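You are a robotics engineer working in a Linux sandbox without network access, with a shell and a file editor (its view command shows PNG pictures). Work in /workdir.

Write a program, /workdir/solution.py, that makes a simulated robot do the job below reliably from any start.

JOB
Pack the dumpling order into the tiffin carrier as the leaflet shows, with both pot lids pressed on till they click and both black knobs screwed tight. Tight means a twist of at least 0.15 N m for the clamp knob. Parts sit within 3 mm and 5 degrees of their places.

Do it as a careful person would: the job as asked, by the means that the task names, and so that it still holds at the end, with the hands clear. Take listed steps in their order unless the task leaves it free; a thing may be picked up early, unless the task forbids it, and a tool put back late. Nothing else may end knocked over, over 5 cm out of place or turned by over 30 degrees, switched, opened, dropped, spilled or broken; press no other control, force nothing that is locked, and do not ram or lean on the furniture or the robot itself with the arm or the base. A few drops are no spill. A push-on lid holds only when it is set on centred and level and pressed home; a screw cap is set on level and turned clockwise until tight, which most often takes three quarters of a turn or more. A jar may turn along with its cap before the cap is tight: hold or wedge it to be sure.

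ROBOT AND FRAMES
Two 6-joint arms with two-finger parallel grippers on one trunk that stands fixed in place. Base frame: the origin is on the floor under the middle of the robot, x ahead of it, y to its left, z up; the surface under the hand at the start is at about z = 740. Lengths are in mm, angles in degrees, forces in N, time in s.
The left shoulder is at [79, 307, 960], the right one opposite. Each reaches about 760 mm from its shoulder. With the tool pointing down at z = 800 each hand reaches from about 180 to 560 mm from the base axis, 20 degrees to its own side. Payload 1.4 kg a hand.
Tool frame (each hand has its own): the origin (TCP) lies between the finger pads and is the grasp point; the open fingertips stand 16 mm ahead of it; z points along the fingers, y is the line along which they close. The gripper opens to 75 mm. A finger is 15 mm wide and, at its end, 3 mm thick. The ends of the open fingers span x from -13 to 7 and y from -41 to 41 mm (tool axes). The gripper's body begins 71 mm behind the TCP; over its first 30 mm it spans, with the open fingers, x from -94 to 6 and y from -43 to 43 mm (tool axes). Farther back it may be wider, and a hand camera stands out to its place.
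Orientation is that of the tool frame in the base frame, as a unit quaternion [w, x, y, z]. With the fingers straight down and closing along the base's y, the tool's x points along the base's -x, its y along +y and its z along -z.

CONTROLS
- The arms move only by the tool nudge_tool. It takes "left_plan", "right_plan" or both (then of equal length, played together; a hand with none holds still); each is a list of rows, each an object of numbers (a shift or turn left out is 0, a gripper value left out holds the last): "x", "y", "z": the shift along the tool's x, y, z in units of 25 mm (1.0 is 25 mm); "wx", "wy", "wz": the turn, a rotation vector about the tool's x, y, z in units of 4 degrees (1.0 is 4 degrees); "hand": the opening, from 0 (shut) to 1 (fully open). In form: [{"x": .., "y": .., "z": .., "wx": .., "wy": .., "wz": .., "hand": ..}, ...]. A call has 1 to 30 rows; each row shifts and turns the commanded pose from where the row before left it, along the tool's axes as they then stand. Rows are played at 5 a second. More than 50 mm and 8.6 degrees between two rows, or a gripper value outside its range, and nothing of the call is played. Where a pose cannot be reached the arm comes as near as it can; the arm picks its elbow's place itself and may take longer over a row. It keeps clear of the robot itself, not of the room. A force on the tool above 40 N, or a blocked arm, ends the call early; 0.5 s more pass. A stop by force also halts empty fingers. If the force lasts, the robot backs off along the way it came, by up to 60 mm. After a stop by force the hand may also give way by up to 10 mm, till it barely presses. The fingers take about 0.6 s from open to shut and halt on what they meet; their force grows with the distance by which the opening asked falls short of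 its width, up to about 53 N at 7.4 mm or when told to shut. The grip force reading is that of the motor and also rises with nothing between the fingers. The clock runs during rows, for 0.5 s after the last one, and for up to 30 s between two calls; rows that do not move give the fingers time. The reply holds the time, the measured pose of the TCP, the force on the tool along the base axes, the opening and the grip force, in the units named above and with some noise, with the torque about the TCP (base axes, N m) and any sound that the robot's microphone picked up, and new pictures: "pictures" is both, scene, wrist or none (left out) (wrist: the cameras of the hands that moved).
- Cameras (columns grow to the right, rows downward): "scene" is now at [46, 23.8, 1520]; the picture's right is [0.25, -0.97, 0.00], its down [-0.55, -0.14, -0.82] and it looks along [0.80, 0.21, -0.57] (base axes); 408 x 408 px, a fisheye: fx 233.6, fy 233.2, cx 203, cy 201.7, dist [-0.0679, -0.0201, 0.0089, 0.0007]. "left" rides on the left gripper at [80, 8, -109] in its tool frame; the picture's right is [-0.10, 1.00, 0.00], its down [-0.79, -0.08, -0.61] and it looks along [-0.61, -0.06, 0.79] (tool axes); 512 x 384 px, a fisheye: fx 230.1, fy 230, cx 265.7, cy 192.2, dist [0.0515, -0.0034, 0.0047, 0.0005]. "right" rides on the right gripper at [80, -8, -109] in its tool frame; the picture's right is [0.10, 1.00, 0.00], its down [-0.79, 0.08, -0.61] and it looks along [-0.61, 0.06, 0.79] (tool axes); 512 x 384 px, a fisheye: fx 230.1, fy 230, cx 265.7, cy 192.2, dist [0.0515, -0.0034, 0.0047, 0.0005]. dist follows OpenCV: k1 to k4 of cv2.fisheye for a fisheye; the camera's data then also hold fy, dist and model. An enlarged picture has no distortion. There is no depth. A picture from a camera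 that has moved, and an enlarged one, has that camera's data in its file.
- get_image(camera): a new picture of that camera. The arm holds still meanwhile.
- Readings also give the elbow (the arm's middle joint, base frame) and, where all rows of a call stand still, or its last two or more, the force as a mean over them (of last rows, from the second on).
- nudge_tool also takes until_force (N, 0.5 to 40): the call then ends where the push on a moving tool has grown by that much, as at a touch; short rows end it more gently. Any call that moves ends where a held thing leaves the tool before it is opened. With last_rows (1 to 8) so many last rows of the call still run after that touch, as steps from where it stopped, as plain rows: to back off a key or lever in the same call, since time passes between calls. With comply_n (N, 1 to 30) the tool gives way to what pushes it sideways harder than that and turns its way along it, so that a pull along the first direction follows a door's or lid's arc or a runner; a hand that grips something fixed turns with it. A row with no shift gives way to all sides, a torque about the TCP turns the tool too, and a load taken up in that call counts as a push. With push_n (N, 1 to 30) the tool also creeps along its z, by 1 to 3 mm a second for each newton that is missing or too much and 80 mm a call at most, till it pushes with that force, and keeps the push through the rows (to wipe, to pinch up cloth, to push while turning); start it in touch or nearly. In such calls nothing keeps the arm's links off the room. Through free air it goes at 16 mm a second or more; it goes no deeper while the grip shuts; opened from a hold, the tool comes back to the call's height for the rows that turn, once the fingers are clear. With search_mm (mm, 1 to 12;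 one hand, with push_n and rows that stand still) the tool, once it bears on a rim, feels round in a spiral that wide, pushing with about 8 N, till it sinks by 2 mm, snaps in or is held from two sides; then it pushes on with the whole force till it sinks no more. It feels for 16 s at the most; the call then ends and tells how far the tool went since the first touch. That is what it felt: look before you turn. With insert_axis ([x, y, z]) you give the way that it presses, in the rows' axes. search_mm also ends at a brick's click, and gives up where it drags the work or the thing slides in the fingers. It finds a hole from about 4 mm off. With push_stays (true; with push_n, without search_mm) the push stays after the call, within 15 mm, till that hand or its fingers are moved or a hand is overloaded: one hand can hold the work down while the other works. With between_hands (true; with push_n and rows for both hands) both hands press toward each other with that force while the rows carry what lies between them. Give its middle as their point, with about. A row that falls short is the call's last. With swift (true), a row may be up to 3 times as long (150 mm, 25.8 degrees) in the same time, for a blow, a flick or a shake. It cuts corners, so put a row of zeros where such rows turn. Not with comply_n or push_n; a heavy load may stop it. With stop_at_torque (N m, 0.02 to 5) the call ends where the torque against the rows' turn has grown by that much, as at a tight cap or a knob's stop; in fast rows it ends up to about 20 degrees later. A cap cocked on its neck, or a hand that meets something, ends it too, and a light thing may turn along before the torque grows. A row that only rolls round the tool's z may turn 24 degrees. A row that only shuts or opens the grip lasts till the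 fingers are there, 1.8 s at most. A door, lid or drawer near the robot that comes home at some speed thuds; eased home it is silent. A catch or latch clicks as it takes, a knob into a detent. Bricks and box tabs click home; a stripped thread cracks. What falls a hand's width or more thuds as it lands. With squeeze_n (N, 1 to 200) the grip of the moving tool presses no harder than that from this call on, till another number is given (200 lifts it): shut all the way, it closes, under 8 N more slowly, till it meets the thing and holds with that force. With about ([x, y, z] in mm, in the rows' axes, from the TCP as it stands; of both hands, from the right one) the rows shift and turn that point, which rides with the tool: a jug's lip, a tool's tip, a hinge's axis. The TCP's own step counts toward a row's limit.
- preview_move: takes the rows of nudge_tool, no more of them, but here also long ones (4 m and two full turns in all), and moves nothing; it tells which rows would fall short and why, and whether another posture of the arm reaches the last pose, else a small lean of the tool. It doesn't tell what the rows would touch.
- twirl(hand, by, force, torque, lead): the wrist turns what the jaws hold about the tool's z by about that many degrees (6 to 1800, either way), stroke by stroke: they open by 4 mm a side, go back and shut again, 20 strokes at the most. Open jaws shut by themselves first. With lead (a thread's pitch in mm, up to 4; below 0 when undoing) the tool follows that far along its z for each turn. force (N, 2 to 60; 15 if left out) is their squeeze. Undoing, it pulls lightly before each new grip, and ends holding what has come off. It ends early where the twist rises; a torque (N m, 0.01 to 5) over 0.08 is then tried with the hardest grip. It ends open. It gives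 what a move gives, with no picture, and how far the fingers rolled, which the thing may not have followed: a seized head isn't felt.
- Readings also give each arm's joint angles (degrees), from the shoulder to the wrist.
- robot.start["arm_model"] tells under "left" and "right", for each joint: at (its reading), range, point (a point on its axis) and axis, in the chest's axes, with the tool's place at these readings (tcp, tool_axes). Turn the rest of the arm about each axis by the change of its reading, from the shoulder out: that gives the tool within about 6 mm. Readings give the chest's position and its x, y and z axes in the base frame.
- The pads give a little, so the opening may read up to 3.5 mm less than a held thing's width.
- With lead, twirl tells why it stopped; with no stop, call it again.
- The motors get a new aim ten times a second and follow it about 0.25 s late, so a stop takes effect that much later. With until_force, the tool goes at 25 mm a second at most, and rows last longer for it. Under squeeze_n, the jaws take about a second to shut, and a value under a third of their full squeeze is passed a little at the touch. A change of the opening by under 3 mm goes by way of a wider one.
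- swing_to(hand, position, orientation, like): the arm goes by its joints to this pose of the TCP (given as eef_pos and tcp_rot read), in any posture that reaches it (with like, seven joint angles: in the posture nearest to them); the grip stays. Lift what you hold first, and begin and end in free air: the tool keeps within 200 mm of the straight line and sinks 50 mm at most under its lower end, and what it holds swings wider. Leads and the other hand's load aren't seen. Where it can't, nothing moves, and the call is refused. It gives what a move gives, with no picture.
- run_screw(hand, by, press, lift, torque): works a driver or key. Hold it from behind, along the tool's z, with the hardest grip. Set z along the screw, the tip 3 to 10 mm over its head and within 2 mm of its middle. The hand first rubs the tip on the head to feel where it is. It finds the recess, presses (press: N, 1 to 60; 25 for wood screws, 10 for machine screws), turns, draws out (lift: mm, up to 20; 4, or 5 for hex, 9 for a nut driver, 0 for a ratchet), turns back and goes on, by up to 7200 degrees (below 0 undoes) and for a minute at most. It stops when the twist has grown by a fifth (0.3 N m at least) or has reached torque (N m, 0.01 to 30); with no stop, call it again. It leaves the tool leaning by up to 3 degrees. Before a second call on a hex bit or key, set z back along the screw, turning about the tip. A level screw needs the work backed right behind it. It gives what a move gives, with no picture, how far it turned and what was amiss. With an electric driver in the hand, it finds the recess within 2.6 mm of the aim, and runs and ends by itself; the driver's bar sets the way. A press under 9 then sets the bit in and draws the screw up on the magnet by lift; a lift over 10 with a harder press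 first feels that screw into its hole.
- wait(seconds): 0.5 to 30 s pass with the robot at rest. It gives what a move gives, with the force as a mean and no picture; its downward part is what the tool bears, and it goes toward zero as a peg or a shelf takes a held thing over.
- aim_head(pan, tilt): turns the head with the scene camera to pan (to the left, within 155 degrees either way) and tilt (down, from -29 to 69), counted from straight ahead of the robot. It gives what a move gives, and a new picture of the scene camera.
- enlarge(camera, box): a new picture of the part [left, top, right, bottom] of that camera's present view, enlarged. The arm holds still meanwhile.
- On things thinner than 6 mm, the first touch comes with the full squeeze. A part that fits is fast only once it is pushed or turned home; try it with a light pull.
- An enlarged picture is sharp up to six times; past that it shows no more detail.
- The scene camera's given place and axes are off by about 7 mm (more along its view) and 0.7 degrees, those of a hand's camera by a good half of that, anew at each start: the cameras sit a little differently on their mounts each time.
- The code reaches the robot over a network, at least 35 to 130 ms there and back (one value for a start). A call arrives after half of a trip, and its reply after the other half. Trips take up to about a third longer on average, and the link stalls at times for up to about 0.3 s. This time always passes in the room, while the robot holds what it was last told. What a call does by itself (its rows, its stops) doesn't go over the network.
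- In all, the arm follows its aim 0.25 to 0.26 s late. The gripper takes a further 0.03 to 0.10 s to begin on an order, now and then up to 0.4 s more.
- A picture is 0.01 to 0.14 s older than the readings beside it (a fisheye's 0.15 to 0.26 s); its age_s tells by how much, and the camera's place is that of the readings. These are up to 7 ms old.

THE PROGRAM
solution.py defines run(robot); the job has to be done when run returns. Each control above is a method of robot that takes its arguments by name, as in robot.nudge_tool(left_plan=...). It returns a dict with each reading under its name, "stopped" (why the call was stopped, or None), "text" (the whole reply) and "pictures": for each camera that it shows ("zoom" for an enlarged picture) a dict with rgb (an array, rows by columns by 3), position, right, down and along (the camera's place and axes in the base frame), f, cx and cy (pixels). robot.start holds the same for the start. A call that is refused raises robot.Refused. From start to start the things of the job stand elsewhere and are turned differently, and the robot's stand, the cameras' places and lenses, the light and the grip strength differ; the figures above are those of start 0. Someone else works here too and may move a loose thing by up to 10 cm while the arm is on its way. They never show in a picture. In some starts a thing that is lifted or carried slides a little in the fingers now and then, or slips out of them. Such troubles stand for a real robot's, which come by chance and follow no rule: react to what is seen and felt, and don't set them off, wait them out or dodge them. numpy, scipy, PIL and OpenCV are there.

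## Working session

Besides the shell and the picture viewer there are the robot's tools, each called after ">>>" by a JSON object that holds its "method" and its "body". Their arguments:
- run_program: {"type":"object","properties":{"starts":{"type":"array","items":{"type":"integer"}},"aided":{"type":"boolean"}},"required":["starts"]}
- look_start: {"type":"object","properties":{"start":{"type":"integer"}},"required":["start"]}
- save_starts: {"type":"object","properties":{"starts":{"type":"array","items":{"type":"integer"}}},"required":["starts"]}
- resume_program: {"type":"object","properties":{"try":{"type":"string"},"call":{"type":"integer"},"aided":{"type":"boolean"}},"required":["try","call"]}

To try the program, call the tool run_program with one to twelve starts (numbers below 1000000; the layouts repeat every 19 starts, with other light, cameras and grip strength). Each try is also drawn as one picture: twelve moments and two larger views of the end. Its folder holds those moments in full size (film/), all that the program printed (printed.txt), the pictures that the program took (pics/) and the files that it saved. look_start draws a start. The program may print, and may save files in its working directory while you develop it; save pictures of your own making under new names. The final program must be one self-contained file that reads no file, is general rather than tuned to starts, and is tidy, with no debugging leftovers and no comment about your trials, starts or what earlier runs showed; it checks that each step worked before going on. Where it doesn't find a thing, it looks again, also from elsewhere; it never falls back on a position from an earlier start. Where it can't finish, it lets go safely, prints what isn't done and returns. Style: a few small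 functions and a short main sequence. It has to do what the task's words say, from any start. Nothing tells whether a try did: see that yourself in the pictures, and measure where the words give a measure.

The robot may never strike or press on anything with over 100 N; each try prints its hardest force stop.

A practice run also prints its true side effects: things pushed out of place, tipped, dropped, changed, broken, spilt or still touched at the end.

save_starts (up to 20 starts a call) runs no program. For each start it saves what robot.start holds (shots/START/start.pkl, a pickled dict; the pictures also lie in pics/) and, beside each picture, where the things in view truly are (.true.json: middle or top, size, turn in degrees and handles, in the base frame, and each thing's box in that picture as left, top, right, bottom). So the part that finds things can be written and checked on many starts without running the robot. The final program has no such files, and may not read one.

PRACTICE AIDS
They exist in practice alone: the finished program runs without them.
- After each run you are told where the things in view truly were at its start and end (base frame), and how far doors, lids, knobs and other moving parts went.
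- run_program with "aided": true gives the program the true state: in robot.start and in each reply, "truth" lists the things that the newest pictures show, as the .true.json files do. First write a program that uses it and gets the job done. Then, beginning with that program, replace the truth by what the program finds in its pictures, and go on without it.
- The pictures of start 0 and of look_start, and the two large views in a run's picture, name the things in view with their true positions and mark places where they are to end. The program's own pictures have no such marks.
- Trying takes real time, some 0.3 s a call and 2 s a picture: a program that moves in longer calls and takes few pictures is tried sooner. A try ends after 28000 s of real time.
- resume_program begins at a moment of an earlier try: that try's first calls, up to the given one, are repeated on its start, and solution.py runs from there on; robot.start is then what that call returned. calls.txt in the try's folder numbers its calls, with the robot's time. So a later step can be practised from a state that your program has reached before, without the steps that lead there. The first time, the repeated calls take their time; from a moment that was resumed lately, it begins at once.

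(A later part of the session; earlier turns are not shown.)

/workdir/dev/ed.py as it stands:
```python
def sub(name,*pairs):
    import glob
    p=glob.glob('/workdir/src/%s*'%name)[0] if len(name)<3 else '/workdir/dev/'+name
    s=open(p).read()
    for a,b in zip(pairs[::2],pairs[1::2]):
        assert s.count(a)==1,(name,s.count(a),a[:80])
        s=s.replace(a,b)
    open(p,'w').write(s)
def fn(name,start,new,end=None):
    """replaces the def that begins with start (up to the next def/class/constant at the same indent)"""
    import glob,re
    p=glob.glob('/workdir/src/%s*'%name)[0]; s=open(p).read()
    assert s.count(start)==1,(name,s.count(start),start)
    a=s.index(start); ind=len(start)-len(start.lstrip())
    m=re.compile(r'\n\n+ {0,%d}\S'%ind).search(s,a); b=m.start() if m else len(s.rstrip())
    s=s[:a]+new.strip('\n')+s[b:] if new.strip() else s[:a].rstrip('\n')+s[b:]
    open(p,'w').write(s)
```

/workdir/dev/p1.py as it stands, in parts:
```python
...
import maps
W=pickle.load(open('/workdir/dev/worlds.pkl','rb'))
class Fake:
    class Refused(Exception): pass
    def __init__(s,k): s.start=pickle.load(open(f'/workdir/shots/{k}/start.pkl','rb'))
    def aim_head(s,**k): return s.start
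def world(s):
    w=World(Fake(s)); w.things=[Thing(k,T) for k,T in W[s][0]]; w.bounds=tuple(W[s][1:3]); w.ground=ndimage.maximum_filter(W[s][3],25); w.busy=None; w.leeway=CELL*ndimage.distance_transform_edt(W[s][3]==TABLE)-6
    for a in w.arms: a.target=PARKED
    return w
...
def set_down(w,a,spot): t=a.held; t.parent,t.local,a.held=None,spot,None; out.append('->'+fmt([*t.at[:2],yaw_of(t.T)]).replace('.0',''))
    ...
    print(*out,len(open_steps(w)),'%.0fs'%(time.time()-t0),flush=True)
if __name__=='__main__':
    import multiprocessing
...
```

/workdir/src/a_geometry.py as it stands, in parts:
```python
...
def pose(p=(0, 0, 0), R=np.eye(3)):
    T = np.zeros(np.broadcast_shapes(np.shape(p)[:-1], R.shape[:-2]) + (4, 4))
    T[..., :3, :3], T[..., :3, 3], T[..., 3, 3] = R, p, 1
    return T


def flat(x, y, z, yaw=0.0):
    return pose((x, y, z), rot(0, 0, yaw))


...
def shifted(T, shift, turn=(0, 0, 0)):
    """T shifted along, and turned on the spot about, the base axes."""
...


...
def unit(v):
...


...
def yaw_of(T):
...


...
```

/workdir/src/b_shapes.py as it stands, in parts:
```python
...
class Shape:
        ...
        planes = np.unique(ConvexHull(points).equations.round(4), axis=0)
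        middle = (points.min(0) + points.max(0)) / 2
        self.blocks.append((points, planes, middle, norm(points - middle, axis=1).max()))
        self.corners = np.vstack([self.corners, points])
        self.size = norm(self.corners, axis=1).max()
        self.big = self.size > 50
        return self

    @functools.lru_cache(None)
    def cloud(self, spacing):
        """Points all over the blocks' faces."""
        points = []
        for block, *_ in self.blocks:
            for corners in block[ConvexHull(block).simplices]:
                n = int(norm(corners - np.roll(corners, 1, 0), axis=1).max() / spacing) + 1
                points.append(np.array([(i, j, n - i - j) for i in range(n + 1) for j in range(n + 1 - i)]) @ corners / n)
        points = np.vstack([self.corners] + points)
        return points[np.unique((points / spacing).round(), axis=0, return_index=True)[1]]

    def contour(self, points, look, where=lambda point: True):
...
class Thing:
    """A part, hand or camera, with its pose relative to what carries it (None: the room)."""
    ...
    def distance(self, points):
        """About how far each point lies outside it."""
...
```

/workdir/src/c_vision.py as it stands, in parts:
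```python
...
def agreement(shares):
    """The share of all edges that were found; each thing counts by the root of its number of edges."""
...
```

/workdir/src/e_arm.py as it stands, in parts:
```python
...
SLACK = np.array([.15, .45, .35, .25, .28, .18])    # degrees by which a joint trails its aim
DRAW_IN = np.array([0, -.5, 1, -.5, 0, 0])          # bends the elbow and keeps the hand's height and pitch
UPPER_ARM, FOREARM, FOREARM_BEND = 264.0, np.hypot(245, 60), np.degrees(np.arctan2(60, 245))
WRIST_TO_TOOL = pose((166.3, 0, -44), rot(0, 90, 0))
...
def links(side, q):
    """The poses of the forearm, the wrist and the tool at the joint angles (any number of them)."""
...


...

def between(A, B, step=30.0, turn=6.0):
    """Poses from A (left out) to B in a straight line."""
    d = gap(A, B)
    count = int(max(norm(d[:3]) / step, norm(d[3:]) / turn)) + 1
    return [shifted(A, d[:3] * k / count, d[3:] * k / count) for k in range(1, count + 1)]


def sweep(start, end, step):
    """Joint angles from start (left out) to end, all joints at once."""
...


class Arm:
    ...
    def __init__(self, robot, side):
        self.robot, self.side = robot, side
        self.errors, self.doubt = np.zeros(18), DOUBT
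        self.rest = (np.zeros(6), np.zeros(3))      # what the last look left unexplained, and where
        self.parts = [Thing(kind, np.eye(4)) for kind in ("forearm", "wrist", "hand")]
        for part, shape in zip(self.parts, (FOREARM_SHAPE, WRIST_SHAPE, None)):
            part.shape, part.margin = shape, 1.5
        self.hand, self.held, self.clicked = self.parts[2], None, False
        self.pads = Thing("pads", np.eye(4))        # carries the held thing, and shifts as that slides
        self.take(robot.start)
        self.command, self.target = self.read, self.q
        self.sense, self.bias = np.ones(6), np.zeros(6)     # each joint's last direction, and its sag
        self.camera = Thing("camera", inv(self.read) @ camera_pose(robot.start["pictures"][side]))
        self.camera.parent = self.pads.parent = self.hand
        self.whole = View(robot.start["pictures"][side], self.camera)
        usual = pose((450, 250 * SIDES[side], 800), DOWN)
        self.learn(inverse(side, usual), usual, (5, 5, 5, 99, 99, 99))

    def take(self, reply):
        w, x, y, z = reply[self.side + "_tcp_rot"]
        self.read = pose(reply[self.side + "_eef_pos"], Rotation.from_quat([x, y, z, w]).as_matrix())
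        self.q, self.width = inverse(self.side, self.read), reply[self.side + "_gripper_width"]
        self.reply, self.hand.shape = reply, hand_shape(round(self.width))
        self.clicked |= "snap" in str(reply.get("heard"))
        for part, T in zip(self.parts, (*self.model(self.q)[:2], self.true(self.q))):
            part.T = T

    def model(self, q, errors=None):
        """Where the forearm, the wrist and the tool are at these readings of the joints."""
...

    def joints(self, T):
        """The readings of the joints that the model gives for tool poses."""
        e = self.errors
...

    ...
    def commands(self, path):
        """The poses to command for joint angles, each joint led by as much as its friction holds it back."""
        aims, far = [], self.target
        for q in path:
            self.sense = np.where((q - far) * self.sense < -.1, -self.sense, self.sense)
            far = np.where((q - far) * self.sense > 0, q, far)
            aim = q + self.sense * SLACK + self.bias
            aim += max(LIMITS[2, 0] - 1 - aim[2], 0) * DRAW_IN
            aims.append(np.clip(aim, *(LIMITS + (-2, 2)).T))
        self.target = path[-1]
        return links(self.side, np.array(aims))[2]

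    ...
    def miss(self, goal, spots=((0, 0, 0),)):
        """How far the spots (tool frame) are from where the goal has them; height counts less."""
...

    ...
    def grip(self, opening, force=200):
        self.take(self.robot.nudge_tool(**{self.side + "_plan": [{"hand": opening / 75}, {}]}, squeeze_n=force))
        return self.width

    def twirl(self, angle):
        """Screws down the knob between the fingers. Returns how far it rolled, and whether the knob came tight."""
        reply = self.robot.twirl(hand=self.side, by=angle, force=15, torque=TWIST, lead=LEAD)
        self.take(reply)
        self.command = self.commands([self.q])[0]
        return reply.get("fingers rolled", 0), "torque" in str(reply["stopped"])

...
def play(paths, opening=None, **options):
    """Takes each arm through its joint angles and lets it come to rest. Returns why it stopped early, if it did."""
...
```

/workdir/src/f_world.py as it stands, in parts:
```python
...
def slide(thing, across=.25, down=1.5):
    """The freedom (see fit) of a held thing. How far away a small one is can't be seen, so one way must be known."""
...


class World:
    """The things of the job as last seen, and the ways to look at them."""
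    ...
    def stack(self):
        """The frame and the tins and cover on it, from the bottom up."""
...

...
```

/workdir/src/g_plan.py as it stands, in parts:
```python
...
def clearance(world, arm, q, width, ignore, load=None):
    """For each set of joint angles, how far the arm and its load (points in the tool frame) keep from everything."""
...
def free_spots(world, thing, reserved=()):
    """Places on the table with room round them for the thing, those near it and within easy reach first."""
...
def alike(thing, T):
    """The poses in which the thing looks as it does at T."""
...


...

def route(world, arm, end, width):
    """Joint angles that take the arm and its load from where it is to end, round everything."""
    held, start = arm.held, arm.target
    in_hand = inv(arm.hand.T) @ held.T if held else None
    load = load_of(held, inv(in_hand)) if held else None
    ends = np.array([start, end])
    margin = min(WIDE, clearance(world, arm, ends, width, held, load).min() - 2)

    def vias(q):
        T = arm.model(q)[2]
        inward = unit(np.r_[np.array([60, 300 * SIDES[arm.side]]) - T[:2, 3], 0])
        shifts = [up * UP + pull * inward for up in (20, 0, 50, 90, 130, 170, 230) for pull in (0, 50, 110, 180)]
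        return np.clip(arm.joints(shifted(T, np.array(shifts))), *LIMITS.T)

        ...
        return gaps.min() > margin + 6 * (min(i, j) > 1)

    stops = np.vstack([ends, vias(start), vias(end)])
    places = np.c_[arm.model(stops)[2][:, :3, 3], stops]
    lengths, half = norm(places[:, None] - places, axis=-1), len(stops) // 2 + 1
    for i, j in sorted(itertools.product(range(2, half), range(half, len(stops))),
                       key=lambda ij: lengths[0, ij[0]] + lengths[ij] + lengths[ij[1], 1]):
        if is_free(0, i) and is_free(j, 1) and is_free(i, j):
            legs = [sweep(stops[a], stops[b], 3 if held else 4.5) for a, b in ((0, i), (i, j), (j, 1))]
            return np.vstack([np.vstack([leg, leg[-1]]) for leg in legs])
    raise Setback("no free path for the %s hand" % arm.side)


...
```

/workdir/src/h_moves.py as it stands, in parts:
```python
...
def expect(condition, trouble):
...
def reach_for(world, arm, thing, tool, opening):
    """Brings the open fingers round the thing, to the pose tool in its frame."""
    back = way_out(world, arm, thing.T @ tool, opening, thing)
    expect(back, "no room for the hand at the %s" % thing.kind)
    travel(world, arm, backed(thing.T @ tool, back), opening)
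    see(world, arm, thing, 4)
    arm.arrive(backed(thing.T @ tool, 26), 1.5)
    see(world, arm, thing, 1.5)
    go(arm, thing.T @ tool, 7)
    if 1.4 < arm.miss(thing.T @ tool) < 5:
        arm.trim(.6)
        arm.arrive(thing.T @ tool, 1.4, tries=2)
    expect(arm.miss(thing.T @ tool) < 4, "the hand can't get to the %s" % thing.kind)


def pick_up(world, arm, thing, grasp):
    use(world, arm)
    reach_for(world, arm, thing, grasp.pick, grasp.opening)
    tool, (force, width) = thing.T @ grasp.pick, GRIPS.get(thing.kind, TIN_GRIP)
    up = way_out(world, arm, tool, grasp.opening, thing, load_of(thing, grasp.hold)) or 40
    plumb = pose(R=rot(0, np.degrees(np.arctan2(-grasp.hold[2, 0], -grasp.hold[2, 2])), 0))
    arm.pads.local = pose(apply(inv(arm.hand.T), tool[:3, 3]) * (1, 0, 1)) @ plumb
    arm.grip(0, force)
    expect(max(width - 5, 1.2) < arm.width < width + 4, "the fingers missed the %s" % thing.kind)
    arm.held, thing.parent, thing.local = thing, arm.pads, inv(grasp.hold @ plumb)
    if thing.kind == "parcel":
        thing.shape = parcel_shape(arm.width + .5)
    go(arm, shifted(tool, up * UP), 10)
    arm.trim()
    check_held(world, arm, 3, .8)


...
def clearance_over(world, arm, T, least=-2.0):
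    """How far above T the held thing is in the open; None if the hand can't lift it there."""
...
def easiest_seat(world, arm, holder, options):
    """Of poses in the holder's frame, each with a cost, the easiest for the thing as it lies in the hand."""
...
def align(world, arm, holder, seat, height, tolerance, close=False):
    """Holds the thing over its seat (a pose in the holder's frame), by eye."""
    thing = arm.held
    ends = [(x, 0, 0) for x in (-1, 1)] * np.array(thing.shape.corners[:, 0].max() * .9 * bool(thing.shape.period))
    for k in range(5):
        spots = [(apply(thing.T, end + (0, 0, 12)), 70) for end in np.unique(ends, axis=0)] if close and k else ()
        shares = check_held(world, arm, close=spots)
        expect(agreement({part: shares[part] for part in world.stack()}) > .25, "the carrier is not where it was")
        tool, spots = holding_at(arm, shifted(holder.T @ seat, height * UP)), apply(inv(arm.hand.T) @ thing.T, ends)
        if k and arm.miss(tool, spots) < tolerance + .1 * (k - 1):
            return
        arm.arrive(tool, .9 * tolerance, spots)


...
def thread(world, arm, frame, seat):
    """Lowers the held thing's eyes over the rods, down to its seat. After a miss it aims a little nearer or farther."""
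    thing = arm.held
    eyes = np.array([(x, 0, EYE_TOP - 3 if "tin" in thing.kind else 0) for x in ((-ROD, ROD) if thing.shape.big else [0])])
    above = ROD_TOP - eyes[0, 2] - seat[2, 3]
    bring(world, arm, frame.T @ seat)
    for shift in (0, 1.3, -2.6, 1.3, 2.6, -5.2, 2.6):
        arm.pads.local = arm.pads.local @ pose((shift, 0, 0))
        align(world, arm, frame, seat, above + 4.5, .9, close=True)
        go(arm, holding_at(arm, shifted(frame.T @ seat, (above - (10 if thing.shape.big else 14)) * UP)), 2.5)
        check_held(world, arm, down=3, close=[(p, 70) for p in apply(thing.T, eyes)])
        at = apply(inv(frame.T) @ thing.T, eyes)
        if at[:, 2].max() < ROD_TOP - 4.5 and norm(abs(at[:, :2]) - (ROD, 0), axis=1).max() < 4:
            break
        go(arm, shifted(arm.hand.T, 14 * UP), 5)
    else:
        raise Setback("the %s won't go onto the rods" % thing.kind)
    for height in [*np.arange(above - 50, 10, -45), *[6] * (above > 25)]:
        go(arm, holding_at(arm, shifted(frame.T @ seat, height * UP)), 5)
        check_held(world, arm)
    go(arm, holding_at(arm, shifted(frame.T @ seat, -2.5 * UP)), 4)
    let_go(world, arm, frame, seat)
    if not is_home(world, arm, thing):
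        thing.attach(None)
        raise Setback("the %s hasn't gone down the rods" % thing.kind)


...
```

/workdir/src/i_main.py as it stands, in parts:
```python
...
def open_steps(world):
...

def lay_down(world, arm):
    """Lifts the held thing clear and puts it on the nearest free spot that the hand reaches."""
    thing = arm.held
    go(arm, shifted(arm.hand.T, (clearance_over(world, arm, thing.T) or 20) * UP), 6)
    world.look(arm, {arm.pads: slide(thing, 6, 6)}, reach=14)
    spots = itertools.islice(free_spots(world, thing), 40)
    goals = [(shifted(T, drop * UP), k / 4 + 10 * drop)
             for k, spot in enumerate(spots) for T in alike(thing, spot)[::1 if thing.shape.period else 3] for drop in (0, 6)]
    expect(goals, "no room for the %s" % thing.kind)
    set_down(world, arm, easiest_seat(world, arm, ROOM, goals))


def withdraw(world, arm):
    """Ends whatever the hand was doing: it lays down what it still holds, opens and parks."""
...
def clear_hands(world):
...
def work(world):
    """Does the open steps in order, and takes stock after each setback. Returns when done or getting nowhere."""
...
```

View /workdir/pics/a.png

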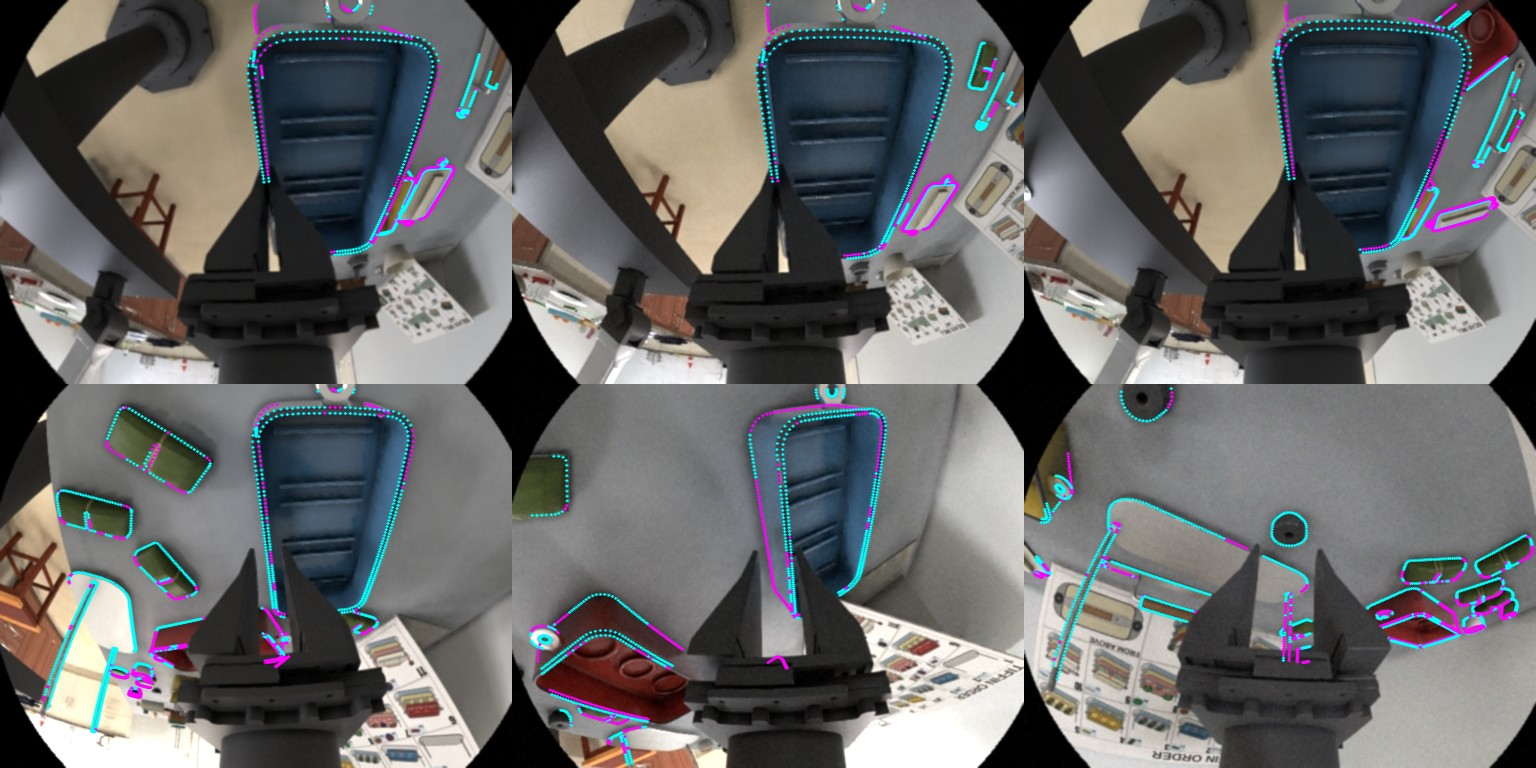

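```bash
cd /workdir; export OMP_NUM_THREADS=1; for s in 13 16 6 0; do echo "s$s: $(grep -h '  arrive' runs/025_start$s/log.txt | awk '{printf "%s:%s ",$2,$4}')"; done; grep -A14 'draw' runs/025_start6/log.txt | sed 's/ LOW .*//' | cut -c1-170 | head -16; tail -42 runs/025_start6/log.txt | sed 's/ LOW .*//' | cut -c1-170 | head -28
```

```text
s13: 1:1.2 1:1.2 2:0.4 1:0.6 1:1.6 1:1.1 2:1.7 1:1.6 1:1.2 3:0.8 1:0.9 2:1.2 1:0.4 1:1.1 3:1.3 
s16: 2:1.2 1:1.4 3:0.4 2:1.0 2:0.8 1:0.8 2:0.7 2:1.4 1:1.3 1:0.5 1:0.8 2:1.4 4:0.9 2:0.8 1:1.3 2:1.0 2:1.2 1:0.8 3:0.9 1:1.3 
s6: 2:0.6 2:0.3 3:0.6 2:1.0 2:1.8 1:1.4 2:0.2 2:0.6 2:1.6 1:1.3 1:1.3 1:0.8 1:1.1 4:1.0 2:0.9 2:0.4 2:1.5 4:1.0 4:0.7 3:0.2 
s0: 4:0.8 2:3.8 2:0.2 1:1.1 2:0.9 1:1.8 1:0.6 2:1.0 1:1.7 4:3.7 1:1.0 2:1.2 3:1.1 2:1.2 2:3.0 2:1.0 4:1.6 1:1.3 4:2.8 2:1.2 2:0.4 3:1.2 2:0.3 2:1.9 2:0.6 2:1.4 1:0.9 4:1.1 1:1.0 1:1.1 2:1.8 1:1.4 1:1.0 2:1.5 4:0.5 1:1.4 
== draw [650.6 8.9 740.0 109.2] -> [454.0 -30.0]
[107] reach_for_see 0.75 l [-2.5 -2.4 -0.6 0.2 0.1 -0.1] | frame 0.83 [1.0 -0.4 0.0 0.0 -0.0 -0.3]
    arrive 1 miss 1.3 
[109] reach_for_see 0.75 l [0.4 -0.0 0.3 0.0 0.2 -0.0] | frame 0.80 [-0.0 0.1 -0.0 -0.0 -0.0 0.2]
    arrive 1 miss 1.3 
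[114] reach_for_see 0.60 r [-0.3 -0.8 0.1 -0.1 0.0 -0.2] | frame 0.83 [-1.8 1.0 0.0 -0.0 -0.0 0.2]
    arrive 1 miss 0.8 
[116] reach_for_see 0.61 r [-0.5 -0.4 -0.1 -0.0 0.1 0.1] | frame 0.77 [-0.1 0.0 0.0 -0.0 -0.0 0.0]
    arrive 1 miss 1.1 
[126] draw_frame_see 0.56 l [-0.5 0.1 0.0 0.4 -0.6 0.3] | frame 0.82 [0.2 0.8 0.0 -0.0 0.0 1.0]
[128] draw_frame_see 0.58 r [-0.7 0.7 2.2 -0.1 0.3 -0.2] | frame 0.78 [-2.0 0.5 -0.0 0.0 0.0 0.0]
   frame [448.4 -29.5 740.0 91.0]
== step 0 blue tin 0 [128] t=235
-- near blue tin
-- pick red tin [608.1 264.0 740.0 90.5] left cost 1.9 tilt 33 [15.2 41.0 28.4]
[132] reach_for_see 0.50 l [-3.2 0.2 -0.6 0.2 -0.2 -0.1] | red tin 0.54 [0.3 2.6 -0.0 -0.0 0.0 0.4]
-- pick red tin [608.1 264.0 740.0 90.5] left cost 1.9 tilt 33 [15.2 41.0 28.4]
[132] reach_for_see 0.50 l [-3.2 0.2 -0.6 0.2 -0.2 -0.1] | red tin 0.54 [0.3 2.6 -0.0 -0.0 0.0 0.4]
    arrive 4 miss 1.0 
[137] reach_for_see 0.51 l [0.1 0.2 -0.1 -0.0 0.0 0.0] | red tin 0.50 [0.1 0.6 -0.0 -0.0 -0.0 0.0]
[141] pick_up_check_held 0.56 l [-0.4 2.2 -0.2 0.2 0.2 0.2] | pads 0.68 [-3.0 -0.7 -0.5 -0.5 31.5 -0.4]
   width 2.6
[143] set_down_check_held 0.69 l [-1.0 1.1 -2.6 0.1 -0.0 0.2] | pads 0.62 [-2.9 -0.5 -0.0 -1.1 31.5 -0.4]
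    arrive 2 miss 0.9 
    let go [146] hand [518.0 5.3 768.1] F [-0.4, 1.6, -1.0] M [0.05, 0.09, -0.01] w 2.6 [558.6 -12.4 741.4] tilt 0.2
[149] set_down_see 0.57 l [-0.4 -1.5 0.9 -0.0 -0.0 -0.4] | red tin 0.66 [1.1 0.6 0.0 0.0 -0.0 -0.9]
-- lies red tin [558.1 -11.4 740.0 89.1] world [558.1 -11.4 740.0 89.1]
== step 0 blue tin 0 [149] t=298
-- pick blue tin [724.1 291.5 740.0 86.0] left cost 2.3 tilt 31 [18.6 41.0 27.9]
[151] reach_for_see 0.68 l [-0.7 -1.9 0.2 -0.4 -0.0 -0.2] | blue tin 0.69 [1.3 3.2 -0.0 0.0 -0.0 1.1]
    arrive 2 miss 0.4 
[154] reach_for_see 0.70 l [-0.0 0.7 0.7 0.0 -0.1 -0.0] | blue tin 0.72 [0.2 0.1 -0.0 -0.0 -0.0 -0.1]
    arrive 2 miss 1.5 [-0.7 0.1 -2.5 -0.2 0.4 0.0]
[160] pick_up_check_held 0.62 l [-2.9 1.6 -1.2 0.0 0.0 0.2] | pads 0.51 [-0.8 -1.1 -6.1 -0.3 8.4 -0.3]
   width 2.6
[162] align_check_held 0.66 l [0.8 -1.1 1.2 0.3 -0.4 0.4] | pads 0.55 [-0.6 -1.2 -5.9 -0.5 9.0 -0.5]
    arrive 4 miss 1.0 [0.3 0.5 -0.8 0.2 -0.1 0.1]
[170] align_check_held 0.76 l [0.7 1.0 -1.0 -0.0 0.2 -0.0] | pads 0.63 [-0.8 -1.5 -4.2 -0.3 8.7 0.1]
    arrive 4 miss 0.7 
[178] align_check_held 0.77 l [0.4 -0.2 -1.6 -0.0 -0.1 -0.1] | pads 0.62 [-0.9 -1.4 -4.1 -0.3 8.7 0.0]
    arrive 3 miss 0.2 
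[185] align_check_held 0.76 l [0.1 -0.1 -0.6 -0.0 -0.0 0.0] | pads 0.62 [-0.9 -1.4 -4.1 -0.3 8.6 0.0]
[190] thread_check_held 0.76 l [0.2 0.3 0.7 -0.1 0.1 -0.1] | pads 0.68 [-1.3 -0.6 -3.1 -0.3 8.5 0.0]
! ile "/workdir/src/i_main.py", line 37, in pack
```

```bash
cd /workdir/dev; export OMP_NUM_THREADS=1 OPENBLAS_NUM_THREADS=1; python3 - <<'E'
from ed import *
sub('h','''        expect(agreement({part: shares[part] for part in world.stack()}) > .25, "the carrier is not where it was")
''','''        carrier = {part: shares[part] for part in world.stack()}
        expect(agreement(carrier) > .25 or not k and sum(seen for _, seen in carrier.values()) < 60,
               "the carrier is not where it was")
''',
'''    for height in [*np.arange(above - 50, 10, -45), *[6] * (above > 25)]:''','''    for height in [*np.arange(above - 50, 10, -45), 6] if above > 25 else ():''',
'''    arm.held, thing.parent, thing.local = thing, arm.pads, inv(grasp.hold @ plumb)
''','''    arm.held, arm.origin = thing, thing.T
    thing.parent, thing.local = arm.pads, inv(grasp.hold @ plumb)
''')
sub('e','self.hand, self.held, self.clicked = self.parts[2], None, False','''self.hand, self.clicked = self.parts[2], False
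        self.held = self.origin = None              # what it holds, and where that lay''')
fn('i','def lay_down','''
def lay_down(world, arm):
    """Lifts the held thing clear and puts it on a free spot that the hand reaches, or back where it lay."""
    thing = arm.held
    go(arm, shifted(arm.hand.T, (clearance_over(world, arm, thing.T) or 20) * UP), 6)
    world.look(arm, {arm.pads: slide(thing, 6, 6)}, reach=14)
    spots = [(spot, k / 20) for k, spot in enumerate(itertools.islice(free_spots(world, thing), 200))]
    spots += [(flat(*arm.origin[:2, 3], TABLE, yaw_of(arm.origin)), 2)] * int(arm.origin[2, 3] < TABLE + 1)
    goals = [(shifted(T, drop * UP), cost + 10 * drop)
             for spot, cost in spots for T in alike(thing, spot)[::1 if thing.shape.period else 3] for drop in (0, 6)]
    expect(goals, "no room for the %s" % thing.kind)
    set_down(world, arm, easiest_seat(world, arm, ROOM, goals))
''')
E
cat > mock.py <<'E'
"""whole sequence on an ideal robot, with the looks stubbed; random setbacks with a seed"""
from load import *
import load as L,random,traceback
W=pickle.load(open('/workdir/dev/worlds.pkl','rb'))
class Mock:
    class Refused(Exception): pass
    def __init__(s,k):
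        s.start=pickle.load(open(f'/workdir/shots/{k}/start.pkl','rb')); s.n=0; s.rows=0; s.width={a:75 for a in SIDES}; s.tw=0
        def rd(a): w,x,y,z=s.start[a+'_tcp_rot']; return pose(s.start[a+'_eef_pos'],Rotation.from_quat([x,y,z,w]).as_matrix())
        s.T={a:rd(a) for a in SIDES}
    def aim_head(s,**k): return s.start
    def reply(s,**k):
        s.n+=1; r=dict(stopped=None,heard=random.choice(['snap',None]),**k)
        for a in SIDES:
            x,y,z,w=Rotation.from_matrix(s.T[a][:3,:3]).as_quat(); r.update({a+'_tcp_rot':[w,x,y,z],a+'_eef_pos':s.T[a][:3,3],a+'_gripper_width':s.width[a]})
        return r
    def nudge_tool(s,**k):
        json.dumps(k)
        for a in SIDES:
            for ro in k.get(a+'_plan',[]):
                d=np.array([25*ro.get(c,0) for c in 'xyz']); t=np.array([4.*ro.get('w'+c,0) for c in 'xyz']); s.rows+=1
                assert norm(d)<=50 and norm(t)<=8.6 and 0<=ro.get('hand',0)<=1 and len(k[a+'_plan'])<=30
                s.T[a]=s.T[a]@pose(d,rot(t))
                if 'hand' in ro:
                    s.width[a]=ro['hand']*75
                    if ro['hand']==0 and 'squeeze_n' in k:
                        p=s.w.arms[a=='right'].hand.at[None]; t=min(s.w.things,key=lambda t:t.distance(p)[0])
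                        s.width[a]=5.8 if t.kind=='frame' else GRIPS.get(t.kind,TIN_GRIP)[1]
        return s.reply()
    def swing_to(s,**k): json.dumps(k); return s.reply()
    def twirl(s,**k):
        json.dumps(k); s.tw+=1; r=s.reply(**{'fingers rolled':1080 if s.tw%3==1 else 20}); r['stopped']=None if s.tw%3==1 else 'torque'
        if s.tw==1: s.tw=0 if not hasattr(s,'first') else 1; s.first=1
        return r
def sim(arg):
    k,p=arg; random.seed(k); R=Mock(k); w=R.w=World(R); w.things=[Thing(kd,T) for kd,T in W[k][0]]; w.bounds=tuple(W[k][1:3]); w.ground=ndimage.maximum_filter(W[k][3],25); w.leeway=CELL*ndimage.distance_transform_edt(W[k][3]==TABLE)-6
    out=[]; L.print=lambda *a:out.append(' '.join(map(str,a))[9:]); gone=[]
    def look(w,a,free={},close=(),reach=6.):
        R.n+=1+len(close)+bool(close); v=(.1,100) if random.random()<p else (.8,100); return collections.defaultdict(lambda:v)
    f0=World.__dict__.get('f0',World.forget); World.f0=f0
    def forget(w,t): gone.append(t); f0(w,t)
    def survey(w): R.n+=10; w.things+=[Thing(t.kind,flat(*t.at[:2],TABLE,yaw_of(t.T))) for t in gone]; gone[:]=[]
    World.look,World.survey,World.forget=look,survey,forget; t0=time.time()
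    try:
        play({arm: sweep(arm.q, PARKED, 5) for arm in w.arms}); work(w); clear_hands(w)
    except Exception: out.append(traceback.format_exc()[-700:])
    print('s%d'%k,'calls',R.n,'rows',R.rows,'open',len(open_steps(w)),'%.0fs'%(time.time()-t0),out,flush=True)
if __name__=='__main__':
    import multiprocessing
    multiprocessing.Pool(2).map(sim,[(int(s),float(sys.argv[1])) for s in sys.argv[2:] or range(19)],1)
E
time python3 mock.py 0 13 16 6 0 2 17
```

```text
s13 calls 645 rows 3638 open 0 48s []
s16 calls 524 rows 2866 open 7 62s ['no free path for the right hand', 'no free path for the right hand', 'no free path for the right hand', 'no free path for the right hand', 'no free path for the right hand', 'no free path for the right hand', 'no free path for the right hand', 'no free path for the right hand', ' bring(world, arm, spot)\n    ~~~~~^^^^^^^^^^^^^^^^^^\n  File "/workdir/src/h_moves.py", line 118, in bring\n    travel(world, arm, holding_at(arm, shifted(goal, (clearance_over(world, arm, goal) or 60) * UP)))\n    ~~~~~~^^^^^^^^^^^^^^^^^^^^^^^^^^^^^^^^^^^^^^^^^^^^^^^^^^^^^^^^^^^^^^^^^^^^^^^^^^^^^^^^^^^^^^^^^^^\n  File "/workdir/src/h_moves.py", line 27, in travel\n    stopped = arm.follow(route(world, arm, arm.aim(goal), opening or arm.width), opening=opening)\n                         ~~~~~^^^^^^^^^^^^^^^^^^^^^^^^^^^^^^^^^^^^^^^^^^^^^^^^^\n  File "/workdir/src/g_plan.py", line 235, in route\n    raise Setback("no free path for the %s hand" % arm.side)\nload.Setback: no free path for the right hand\n']
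s6 calls 667 rows 3782 open 0 70s []
s0 calls 641 rows 3400 open 8 69s ["the hand can't get to the lid", "the hand can't get to the lid", "the hand can't get to the lid", "the hand can't get to the lid", "the hand can't get to the lid", "the hand can't get to the lid", "the hand can't get to the lid", "the hand can't get to the lid"]
s2 calls 604 rows 3378 open 0 42s []
s17 calls 558 rows 3054 open 0 43s []
real	2m55.348s
user	5m23.358s
sys	0m4.190s
```

```bash
cd /workdir/dev; export OMP_NUM_THREADS=1 OPENBLAS_NUM_THREADS=1; cat > m2.py <<'E'
from mock import *
import mock
def att(action,w,*a):
    try: action(w,*a); return True
    except Setback as e:
        tb=e.__traceback__; fs=[]
        while tb: fs.append(tb.tb_frame); tb=tb.tb_next
        print(e,[f.f_code.co_name for f in fs]); f=fs[-1].f_locals if fs[-1].f_code.co_name!='expect' else fs[-2].f_locals
        a=f['arm']; print(a.side,'q',fmt(a.q),'bias',fmt(a.bias),'hand',fmt(a.hand.at))
        if 'ends' in f:
            print('ends',f['ends'],'margin',f['margin'],clearance(w,a,f['ends'],f['width'],f['held'],f['load']),'held at',(a.model(f['ends'])[2]@f['in_hand'])[:,:3,3] if a.held else 0)
            print('from start',[int(f['is_free'](0,i)) for i in range(2,f['half'])]); print('to end',[int(f['is_free'](j,1)) for j in range(f['half'],len(f['stops']))])
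        if 'tool' in f and 'thing' in f: G=f['thing'].T@f['tool']; print('goal',fmt(G[:3,3]),fmt(a.aim(G)),fmt(gap(G,a.hand.T)))
        raise SystemExit
L.attempt=att
sim((int(sys.argv[1]),0))
E
python3 m2.py 16 & python3 m2.py 0; wait
```

```text
no free path for the right hand ['att', 'advance', 'pack', 'bring_near', 'put_aside', 'set_down', 'bring', 'travel', 'route']
right q [-0.8 74.8 33.4 35.7 29.6 -34.6] bias [-0.1 0.3 0.3 -0.2 0.3 -0.2] hand [693.7 -248.3 801.7]
ends [[ -0.8   75.67  33.48  35.26  29.59 -34.61]
 [  4.67  50.57  79.84  39.43 -44.08  75.54]] margin 10.0 [32.75 33.  ] held at [[ 658.18 -281.15  771.75]
 [ 530.98 -300.    772.  ]]
from start [1, 1, 1, 1, 1, 1, 1, 1, 1, 1, 1, 1, 1, 1, 1, 1, 1, 1, 1, 1, 1, 1, 1, 1, 1, 1, 1, 1]
to end [1, 1, 1, 0, 1, 1, 1, 0, 1, 1, 1, 0, 1, 1, 1, 0, 1, 1, 1, 0, 1, 1, 1, 0, 1, 1, 1, 0]
the hand can't get to the lid ['att', 'advance', 'pack', 'pick_up', 'reach_for', 'expect']
right q [5.9 26.5 127.6 5.3 -2.0 5.2] bias [0.1 -0.4 -0.3 0.2 0.3 -0.1] hand [400.6 -266.9 761.5]
goal [395.6 -266.9 759.4] [5.9 26.5 128.2 5.4 -2.0 5.5] [5.0 0.0 2.1 -0.1 -0.6 0.3]
```

```bash
cd /workdir/dev; export OMP_NUM_THREADS=1 OPENBLAS_NUM_THREADS=1; python3 - <<'E'
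from ed import *
sub('e','''            aim = q + self.sense * SLACK + self.bias
            aim += max(LIMITS[2, 0] - 1 - aim[2], 0) * DRAW_IN
            aims.append(np.clip(aim, *(LIMITS + (-2, 2)).T))
        self.target = path[-1]
        return links(self.side, np.array(aims))[2]''','''            aims.append(q + self.sense * SLACK + self.bias)
        self.target = path[-1]
        return links(self.side, within_limits(np.array(aims), 1.5))[2]''',
'''DRAW_IN = np.array([0, -.5, 1, -.5, 0, 0])          # bends the elbow and keeps the hand's height and pitch
''','',
'''def between(A, B''','''def within_limits(q, spare=0.0):
    """The nearest joint angles inside the limits; a hand that is too far is drawn in at the same height and pitch."""
    q = q + np.maximum(LIMITS[2, 0] - spare - q[..., 2:3], 0) * (0, -.5, 1, -.5, 0, 0)
    return np.clip(q, LIMITS[:, 0] - spare, LIMITS[:, 1] + spare)


def between(A, B''')
sub('g','return np.clip(arm.joints(shifted(T, np.array(shifts))), *LIMITS.T)','return within_limits(arm.joints(shifted(T, np.array(shifts))))',
'''    @functools.lru_cache(None)
    def is_free(i, j):
        q = sweep(stops[i], stops[j], 1.2)
''','''    def leg(i, j, step):
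        q = sweep(stops[i], stops[j], step)
        return kept_level(arm, np.vstack([stops[i], q]))[1:] if held else q

    @functools.lru_cache(None)
    def is_free(i, j):
        q = leg(i, j, 1.2)
''',
'''            legs = [sweep(stops[a], stops[b], 3 if held else 4.5) for a, b in ((0, i), (i, j), (j, 1))]
            return np.vstack([np.vstack([leg, leg[-1]]) for leg in legs])''',
'''            legs = [leg(a, b, 3 if held else 4.5) for a, b in ((0, i), (i, j), (j, 1))]
            return np.vstack([np.vstack([q, q[-1]]) for q in legs])''',
'''def route(world''','''def kept_level(arm, q):
    """Joint angles much like these, along which the hand tilts no more than from the first to the last."""
    T = arm.model(q)[2]
    ups = np.einsum("nij,nj->ni", T[:, :3, :3], unit(np.linspace(T[0, 2, :3], T[-1, 2, :3], len(q))))
    return within_limits(arm.joints(shifted(T, 0, np.degrees(np.cross(ups, UP)))), 1.5)


def route(world''')
sub('h','if 1.4 < arm.miss(thing.T @ tool) < 5:','if 1.4 < arm.miss(thing.T @ tool) < 7:')
sub('mock.py','class Mock:','SLACK*=0\nclass Mock:')
E
time python3 mock.py 0 16 0 1 9 | cut -c1-600
```

```text
s16 calls 590 rows 3190 open 0 46s []
s0 calls 585 rows 3142 open 0 65s []
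s1 calls 568 rows 3048 open 0 43s []
s9 calls 565 rows 3047 open 0 45s []
real	1m51.512s
user	3m15.238s
sys	0m2.233s
```

>>> {"method": "run_program", "body": {"starts": [13,16,6,0], "aided": true}}

```text
start 13: the program ran to its end; ended at 696 s after 404 calls; force stops 0; side effects: tiffin parcel3 is still touched; picture: runs/026_start13/film.png
truly, at the start (base frame, mm): carrier frame middle [652.0, 37.0, 815.0], turned -102.0 degrees; parcel tin middle [733.0, 283.0, 758.0], turned -78.0 degrees; steamed leaf parcel middle [503.0, 373.0, 748.0], turned 10.0 degrees; steamed leaf parcel middle [510.0, 315.0, 748.0], turned 4.0 degrees; steamed leaf parcel middle [511.0, 265.0, 748.0], turned 2.0 degrees; parcel tin middle [629.0, -242.0, 758.0], turned -88.0 degrees; steamed leaf parcel middle [544.0, 473.0, 748.0], turned -142.0 degrees; steamed leaf parcel middle [508.0, 191.0, 748.0], turned 19.0 degrees; steamed leaf parcel middle [513.0, 86.0, 748.0], turned 10.0 degrees; sauce tin middle [609.0, 298.0, 758.0], turned 89.0 degrees; sauce pot middle [516.0, 4.0, 751.0], turned 76.0 degrees; sauce pot middle [480.0, -232.0, 751.0], turned 57.0 degrees; chilli dish middle [580.0, -397.0, 750.0], turned -74.0 degrees; tin cover middle [746.0, -252.0, 747.0], turned -90.0 degrees; carrying handle middle [739.0, 51.0, 762.0], turned -90.0 degrees; sauce pot lid middle [511.0, -127.0, 745.0], turned 102.0 degrees
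truly, at the end (base frame, mm): carrier frame middle [461.0, 2.0, 815.0], turned -89.0 degrees; parcel tin middle [462.0, 1.0, 765.0], turned -89.0 degrees; steamed leaf parcel middle [461.0, -49.0, 795.0], turned 2.0 degrees; parcel tin middle [462.0, 1.0, 801.0], turned -89.0 degrees; steamed leaf parcel middle [462.0, -1.0, 1084.0], turned -178.0 degrees; steamed leaf parcel middle [460.0, 53.0, 795.0], turned 1.0 degrees; sauce tin middle [609.0, 298.0, 758.0], turned 89.0 degrees; sauce pot middle [535.0, -189.0, 751.0], turned 33.0 degrees; sauce pot middle [480.0, -232.0, 751.0], turned 57.0 degrees; chilli dish middle [580.0, -397.0, 750.0], turned -74.0 degrees; tin cover middle [746.0, -252.0, 747.0], turned -90.0 degrees; carrying handle middle [739.0, 51.0, 762.0], turned -90.0 degrees; sauce pot lid middle [504.0, -393.0, 745.0], turned -18.0 degrees; sauce pot lid middle [508.0, -312.0, 745.0], turned -118.0 degrees; clamp knob middle [478.0, -164.0, 747.0], turned -44.0 degrees; clamp knob middle [537.0, -248.0, 747.0], turned -129.0 degrees
Setback [33] the parcel is not where it was ['pick_up', 'reach_for', 'see']
Setback [380] the parcel has slipped ['set_in', 'align', 'check_held']
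Setback [383] no room to set the parcel down ['withdraw', 'lay_down', 'easiest_seat']
Setback [386] no room to set the parcel down ['withdraw', 'lay_down', 'easiest_seat']
Setback [389] no room to set the parcel down ['withdraw', 'lay_down', 'easiest_seat']
Setback [392] no room to set the parcel down ['withdraw', 'lay_down', 'easiest_seat']
Setback [395] no room to set the parcel down ['withdraw', 'lay_down', 'easiest_seat']
Setback [398] no room to set the parcel down ['withdraw', 'lay_down', 'easiest_seat']
Setback [401] no room to set the parcel down ['withdraw', 'lay_down', 'easiest_seat']
Setback [404] no room to set the parcel down ['withdraw', 'lay_down', 'easiest_seat']
! open [7, 8, 9, 10, 11, 12, 13, 14, 15, 16, 17, 18, 19, 20]
t=696 calls 404

start 16: the program ran to its end; ended at 912 s after 618 calls; force stops 0; side effects: none; picture: runs/026_start16/film.png
truly, at the start (base frame, mm): carrier frame middle [603.0, -20.0, 815.0], turned -90.0 degrees; parcel tin middle [751.0, 279.0, 758.0], turned -94.0 degrees; steamed leaf parcel middle [588.0, 393.0, 748.0], turned -33.0 degrees; steamed leaf parcel middle [448.0, 311.0, 748.0], turned 118.0 degrees; steamed leaf parcel middle [673.0, 30.0, 748.0], turned -89.0 degrees; parcel tin middle [570.0, -300.0, 758.0], turned -90.0 degrees; steamed leaf parcel middle [398.0, -4.0, 748.0], turned 89.0 degrees; steamed leaf parcel middle [436.0, 108.0, 748.0], turned -53.0 degrees; steamed leaf parcel middle [484.0, 30.0, 748.0], turned -7.0 degrees; sauce tin middle [555.0, 222.0, 758.0], turned -87.0 degrees; sauce pot middle [511.0, -134.0, 751.0], turned 130.0 degrees; sauce pot middle [434.0, -79.0, 751.0], turned 17.0 degrees; chilli dish middle [408.0, -394.0, 750.0], turned 68.0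 degrees; tin cover middle [711.0, -295.0, 747.0], turned -90.0 degrees; carrying handle middle [733.0, 29.0, 762.0], turned -95.0 degrees; sauce pot lid middle [477.0, -217.0, 745.0], turned -21.0 degrees
truly, at the end (base frame, mm): carrier frame middle [416.0, -4.0, 815.0], turned -88.0 degrees; parcel tin middle [416.0, -5.0, 765.0], turned -88.0 degrees; steamed leaf parcel middle [422.0, -55.0, 795.0], turned 6.0 degrees; steamed leaf parcel middle [673.0, 30.0, 748.0], turned -89.0 degrees; parcel tin middle [416.0, -5.0, 801.0], turned 92.0 degrees; steamed leaf parcel middle [415.0, 45.0, 795.0], turned 0.0 degrees; sauce tin middle [555.0, 222.0, 758.0], turned -87.0 degrees; sauce pot middle [528.0, -172.0, 751.0], turned 175.0 degrees; sauce pot middle [420.0, -183.0, 751.0], turned -61.0 degrees; chilli dish middle [408.0, -394.0, 750.0], turned 68.0 degrees; tin cover middle [711.0, -295.0, 747.0], turned -90.0 degrees; carrying handle middle [733.0, 29.0, 762.0], turned -95.0 degrees; sauce pot lid middle [477.0, -217.0, 745.0], turned -21.0 degrees; sauce pot lid middle [433.0, -310.0, 745.0], turned 58.0 degrees; clamp knob middle [424.0, 210.0, 747.0], turned 143.0 degrees; clamp knob middle [483.0, -360.0, 747.0], turned 57.0 degrees
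Setback [152] the hand can't get to the frame ['fetch_frame', 'draw_frame', 'reach_for']
Setback [366] the parcel is not where it was ['pick_up', 'reach_for', 'see']
Setback [439] the parcel is off its place ['pack', 'set_in']
Setback [476] the parcel is off its place ['pack', 'set_in']
Setback [494] the parcel is not where it was ['pick_up', 'reach_for', 'see']
Setback [536] the parcel is off its place ['pack', 'set_in']
Setback [555] the parcel is not where it was ['pick_up', 'reach_for', 'see']
Setback [574] the parcel is not where it was ['pick_up', 'reach_for', 'see']
Setback [593] the parcel is not where it was ['pick_up', 'reach_for', 'see']
Setback [613] the parcel is not where it was ['pick_up', 'reach_for', 'see']
! open [6, 7, 8, 9, 10, 11, 12, 13, 14, 15, 16, 17, 18, 19, 20]
t=912 calls 618

start 6: the program ran to its end; ended at 673 s after 372 calls; force stops 0; side effects: none; picture: runs/026_start6/film.png
truly, at the start (base frame, mm): carrier frame middle [662.0, 18.0, 815.0], turned -70.0 degrees; parcel tin middle [736.0, 303.0, 758.0], turned -93.0 degrees; steamed leaf parcel middle [489.0, 446.0, 748.0], turned 115.0 degrees; steamed leaf parcel middle [516.0, 342.0, 748.0], turned 3.0 degrees; steamed leaf parcel middle [490.0, 265.0, 748.0], turned -11.0 degrees; parcel tin middle [618.0, -220.0, 758.0], turned -91.0 degrees; steamed leaf parcel middle [596.0, 426.0, 748.0], turned -158.0 degrees; steamed leaf parcel middle [487.0, 173.0, 748.0], turned 102.0 degrees; steamed leaf parcel middle [523.0, 78.0, 748.0], turned 10.0 degrees; sauce tin middle [619.0, 273.0, 758.0], turned -89.0 degrees; sauce pot middle [443.0, 7.0, 751.0], turned -138.0 degrees; sauce pot middle [525.0, -125.0, 751.0], turned 9.0 degrees; chilli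 dish middle [482.0, -266.0, 750.0], turned -5.0 degrees; tin cover middle [725.0, -236.0, 747.0], turned -90.0 degrees; carrying handle middle [763.0, 35.0, 762.0], turned -89.0 degrees; sauce pot lid middle [515.0, -420.0, 745.0], turned -92.0 degrees
truly, at the end (base frame, mm): carrier frame middle [459.0, -22.0, 815.0], turned -90.0 degrees; parcel tin middle [460.0, -23.0, 765.0], turned -90.0 degrees; steamed leaf parcel middle [489.0, 446.0, 748.0], turned 115.0 degrees; steamed leaf parcel middle [516.0, 342.0, 748.0], turned 3.0 degrees; steamed leaf parcel middle [460.0, 25.0, 759.0], turned 0.0 degrees; parcel tin middle [618.0, -220.0, 758.0], turned -91.0 degrees; steamed leaf parcel middle [596.0, 426.0, 748.0], turned -158.0 degrees; steamed leaf parcel middle [487.0, 173.0, 748.0], turned 102.0 degrees; steamed leaf parcel middle [460.0, -73.0, 759.0], turned 1.0 degrees; sauce tin middle [560.0, -29.0, 758.0], turned -90.0 degrees; sauce pot middle [464.0, -328.0, 751.0], turned 12.0 degrees; sauce pot middle [534.0, -257.0, 751.0], turned -79.0 degrees; chilli dish middle [482.0, -266.0, 750.0], turned -5.0 degrees; tin cover middle [725.0, -236.0, 747.0], turned -90.0 degrees; carrying handle middle [763.0, 35.0, 762.0], turned -89.0 degrees; sauce pot lid middle [515.0, -420.0, 745.0], turned -92.0 degrees
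Setback [283] the parcel is off its place ['pack', 'set_in']
Setback [298] the parcel is out of reach ['pack', 'bring_near']
Setback [310] the parcel is out of reach ['pack', 'bring_near']
Setback [322] the parcel is out of reach ['pack', 'bring_near']
Setback [334] the parcel is out of reach ['pack', 'bring_near']
Setback [346] the parcel is out of reach ['pack', 'bring_near']
Setback [358] the parcel is out of reach ['pack', 'bring_near']
Setback [370] the parcel is out of reach ['pack', 'bring_near']
! open [2, 3, 4, 5, 6, 7, 8, 9, 10, 11, 12, 13, 14, 15, 16, 17, 18, 19, 20]
t=672 calls 372

start 0: the program ran to its end; ended at 1958 s after 999 calls; force stops 0; side effects: none; picture: runs/026_start0/film.png
truly, at the start (base frame, mm): carrier frame middle [628.0, -37.0, 815.0], turned -92.0 degrees; parcel tin middle [786.0, 289.0, 758.0], turned 171.0 degrees; steamed leaf parcel middle [465.0, 326.0, 748.0], turned 20.0 degrees; steamed leaf parcel middle [472.0, 259.0, 748.0], turned -16.0 degrees; steamed leaf parcel middle [460.0, 114.0, 748.0], turned 62.0 degrees; parcel tin middle [580.0, -269.0, 758.0], turned -89.0 degrees; steamed leaf parcel middle [446.0, 405.0, 748.0], turned 81.0 degrees; steamed leaf parcel middle [726.0, 143.0, 748.0], turned 178.0 degrees; steamed leaf parcel middle [452.0, -69.0, 748.0], turned -87.0 degrees; sauce tin middle [573.0, 254.0, 758.0], turned -90.0 degrees; sauce pot middle [465.0, 23.0, 751.0], turned 1.0 degrees; sauce pot middle [469.0, -182.0, 751.0], turned 17.0 degrees; chilli dish middle [435.0, -447.0, 750.0], turned 111.0 degrees; tin cover middle [783.0, -332.0, 747.0], turned -166.0 degrees; carrying handle middle [714.0, -58.0, 762.0], turned -87.0 degrees; sauce pot lid middle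 [472.0, -308.0, 745.0], turned -81.0 degrees
truly, at the end (base frame, mm): carrier frame middle [416.0, 0.0, 815.0], turned -89.0 degrees; parcel tin middle [417.0, 0.0, 765.0], turned 91.0 degrees; parcel tin middle [416.0, 1.0, 801.0], turned -89.0 degrees; sauce tin middle [416.0, 1.0, 837.0], turned -89.0 degrees; tin cover middle [416.0, 0.0, 862.0], turned -89.0 degrees; carrying handle middle [417.0, 0.0, 891.0], turned -89.0 degrees; clamp knob middle [415.0, 96.0, 883.0], turned -13.0 degrees; clamp knob middle [417.0, -96.0, 881.0], turned -51.0 degrees
Setback [851] the knob hasn't gone down the rods ['pack', 'thread']
Setback [956] the knob isn't down ['tighten', 'screw']
! open []
t=1958 calls 999
```

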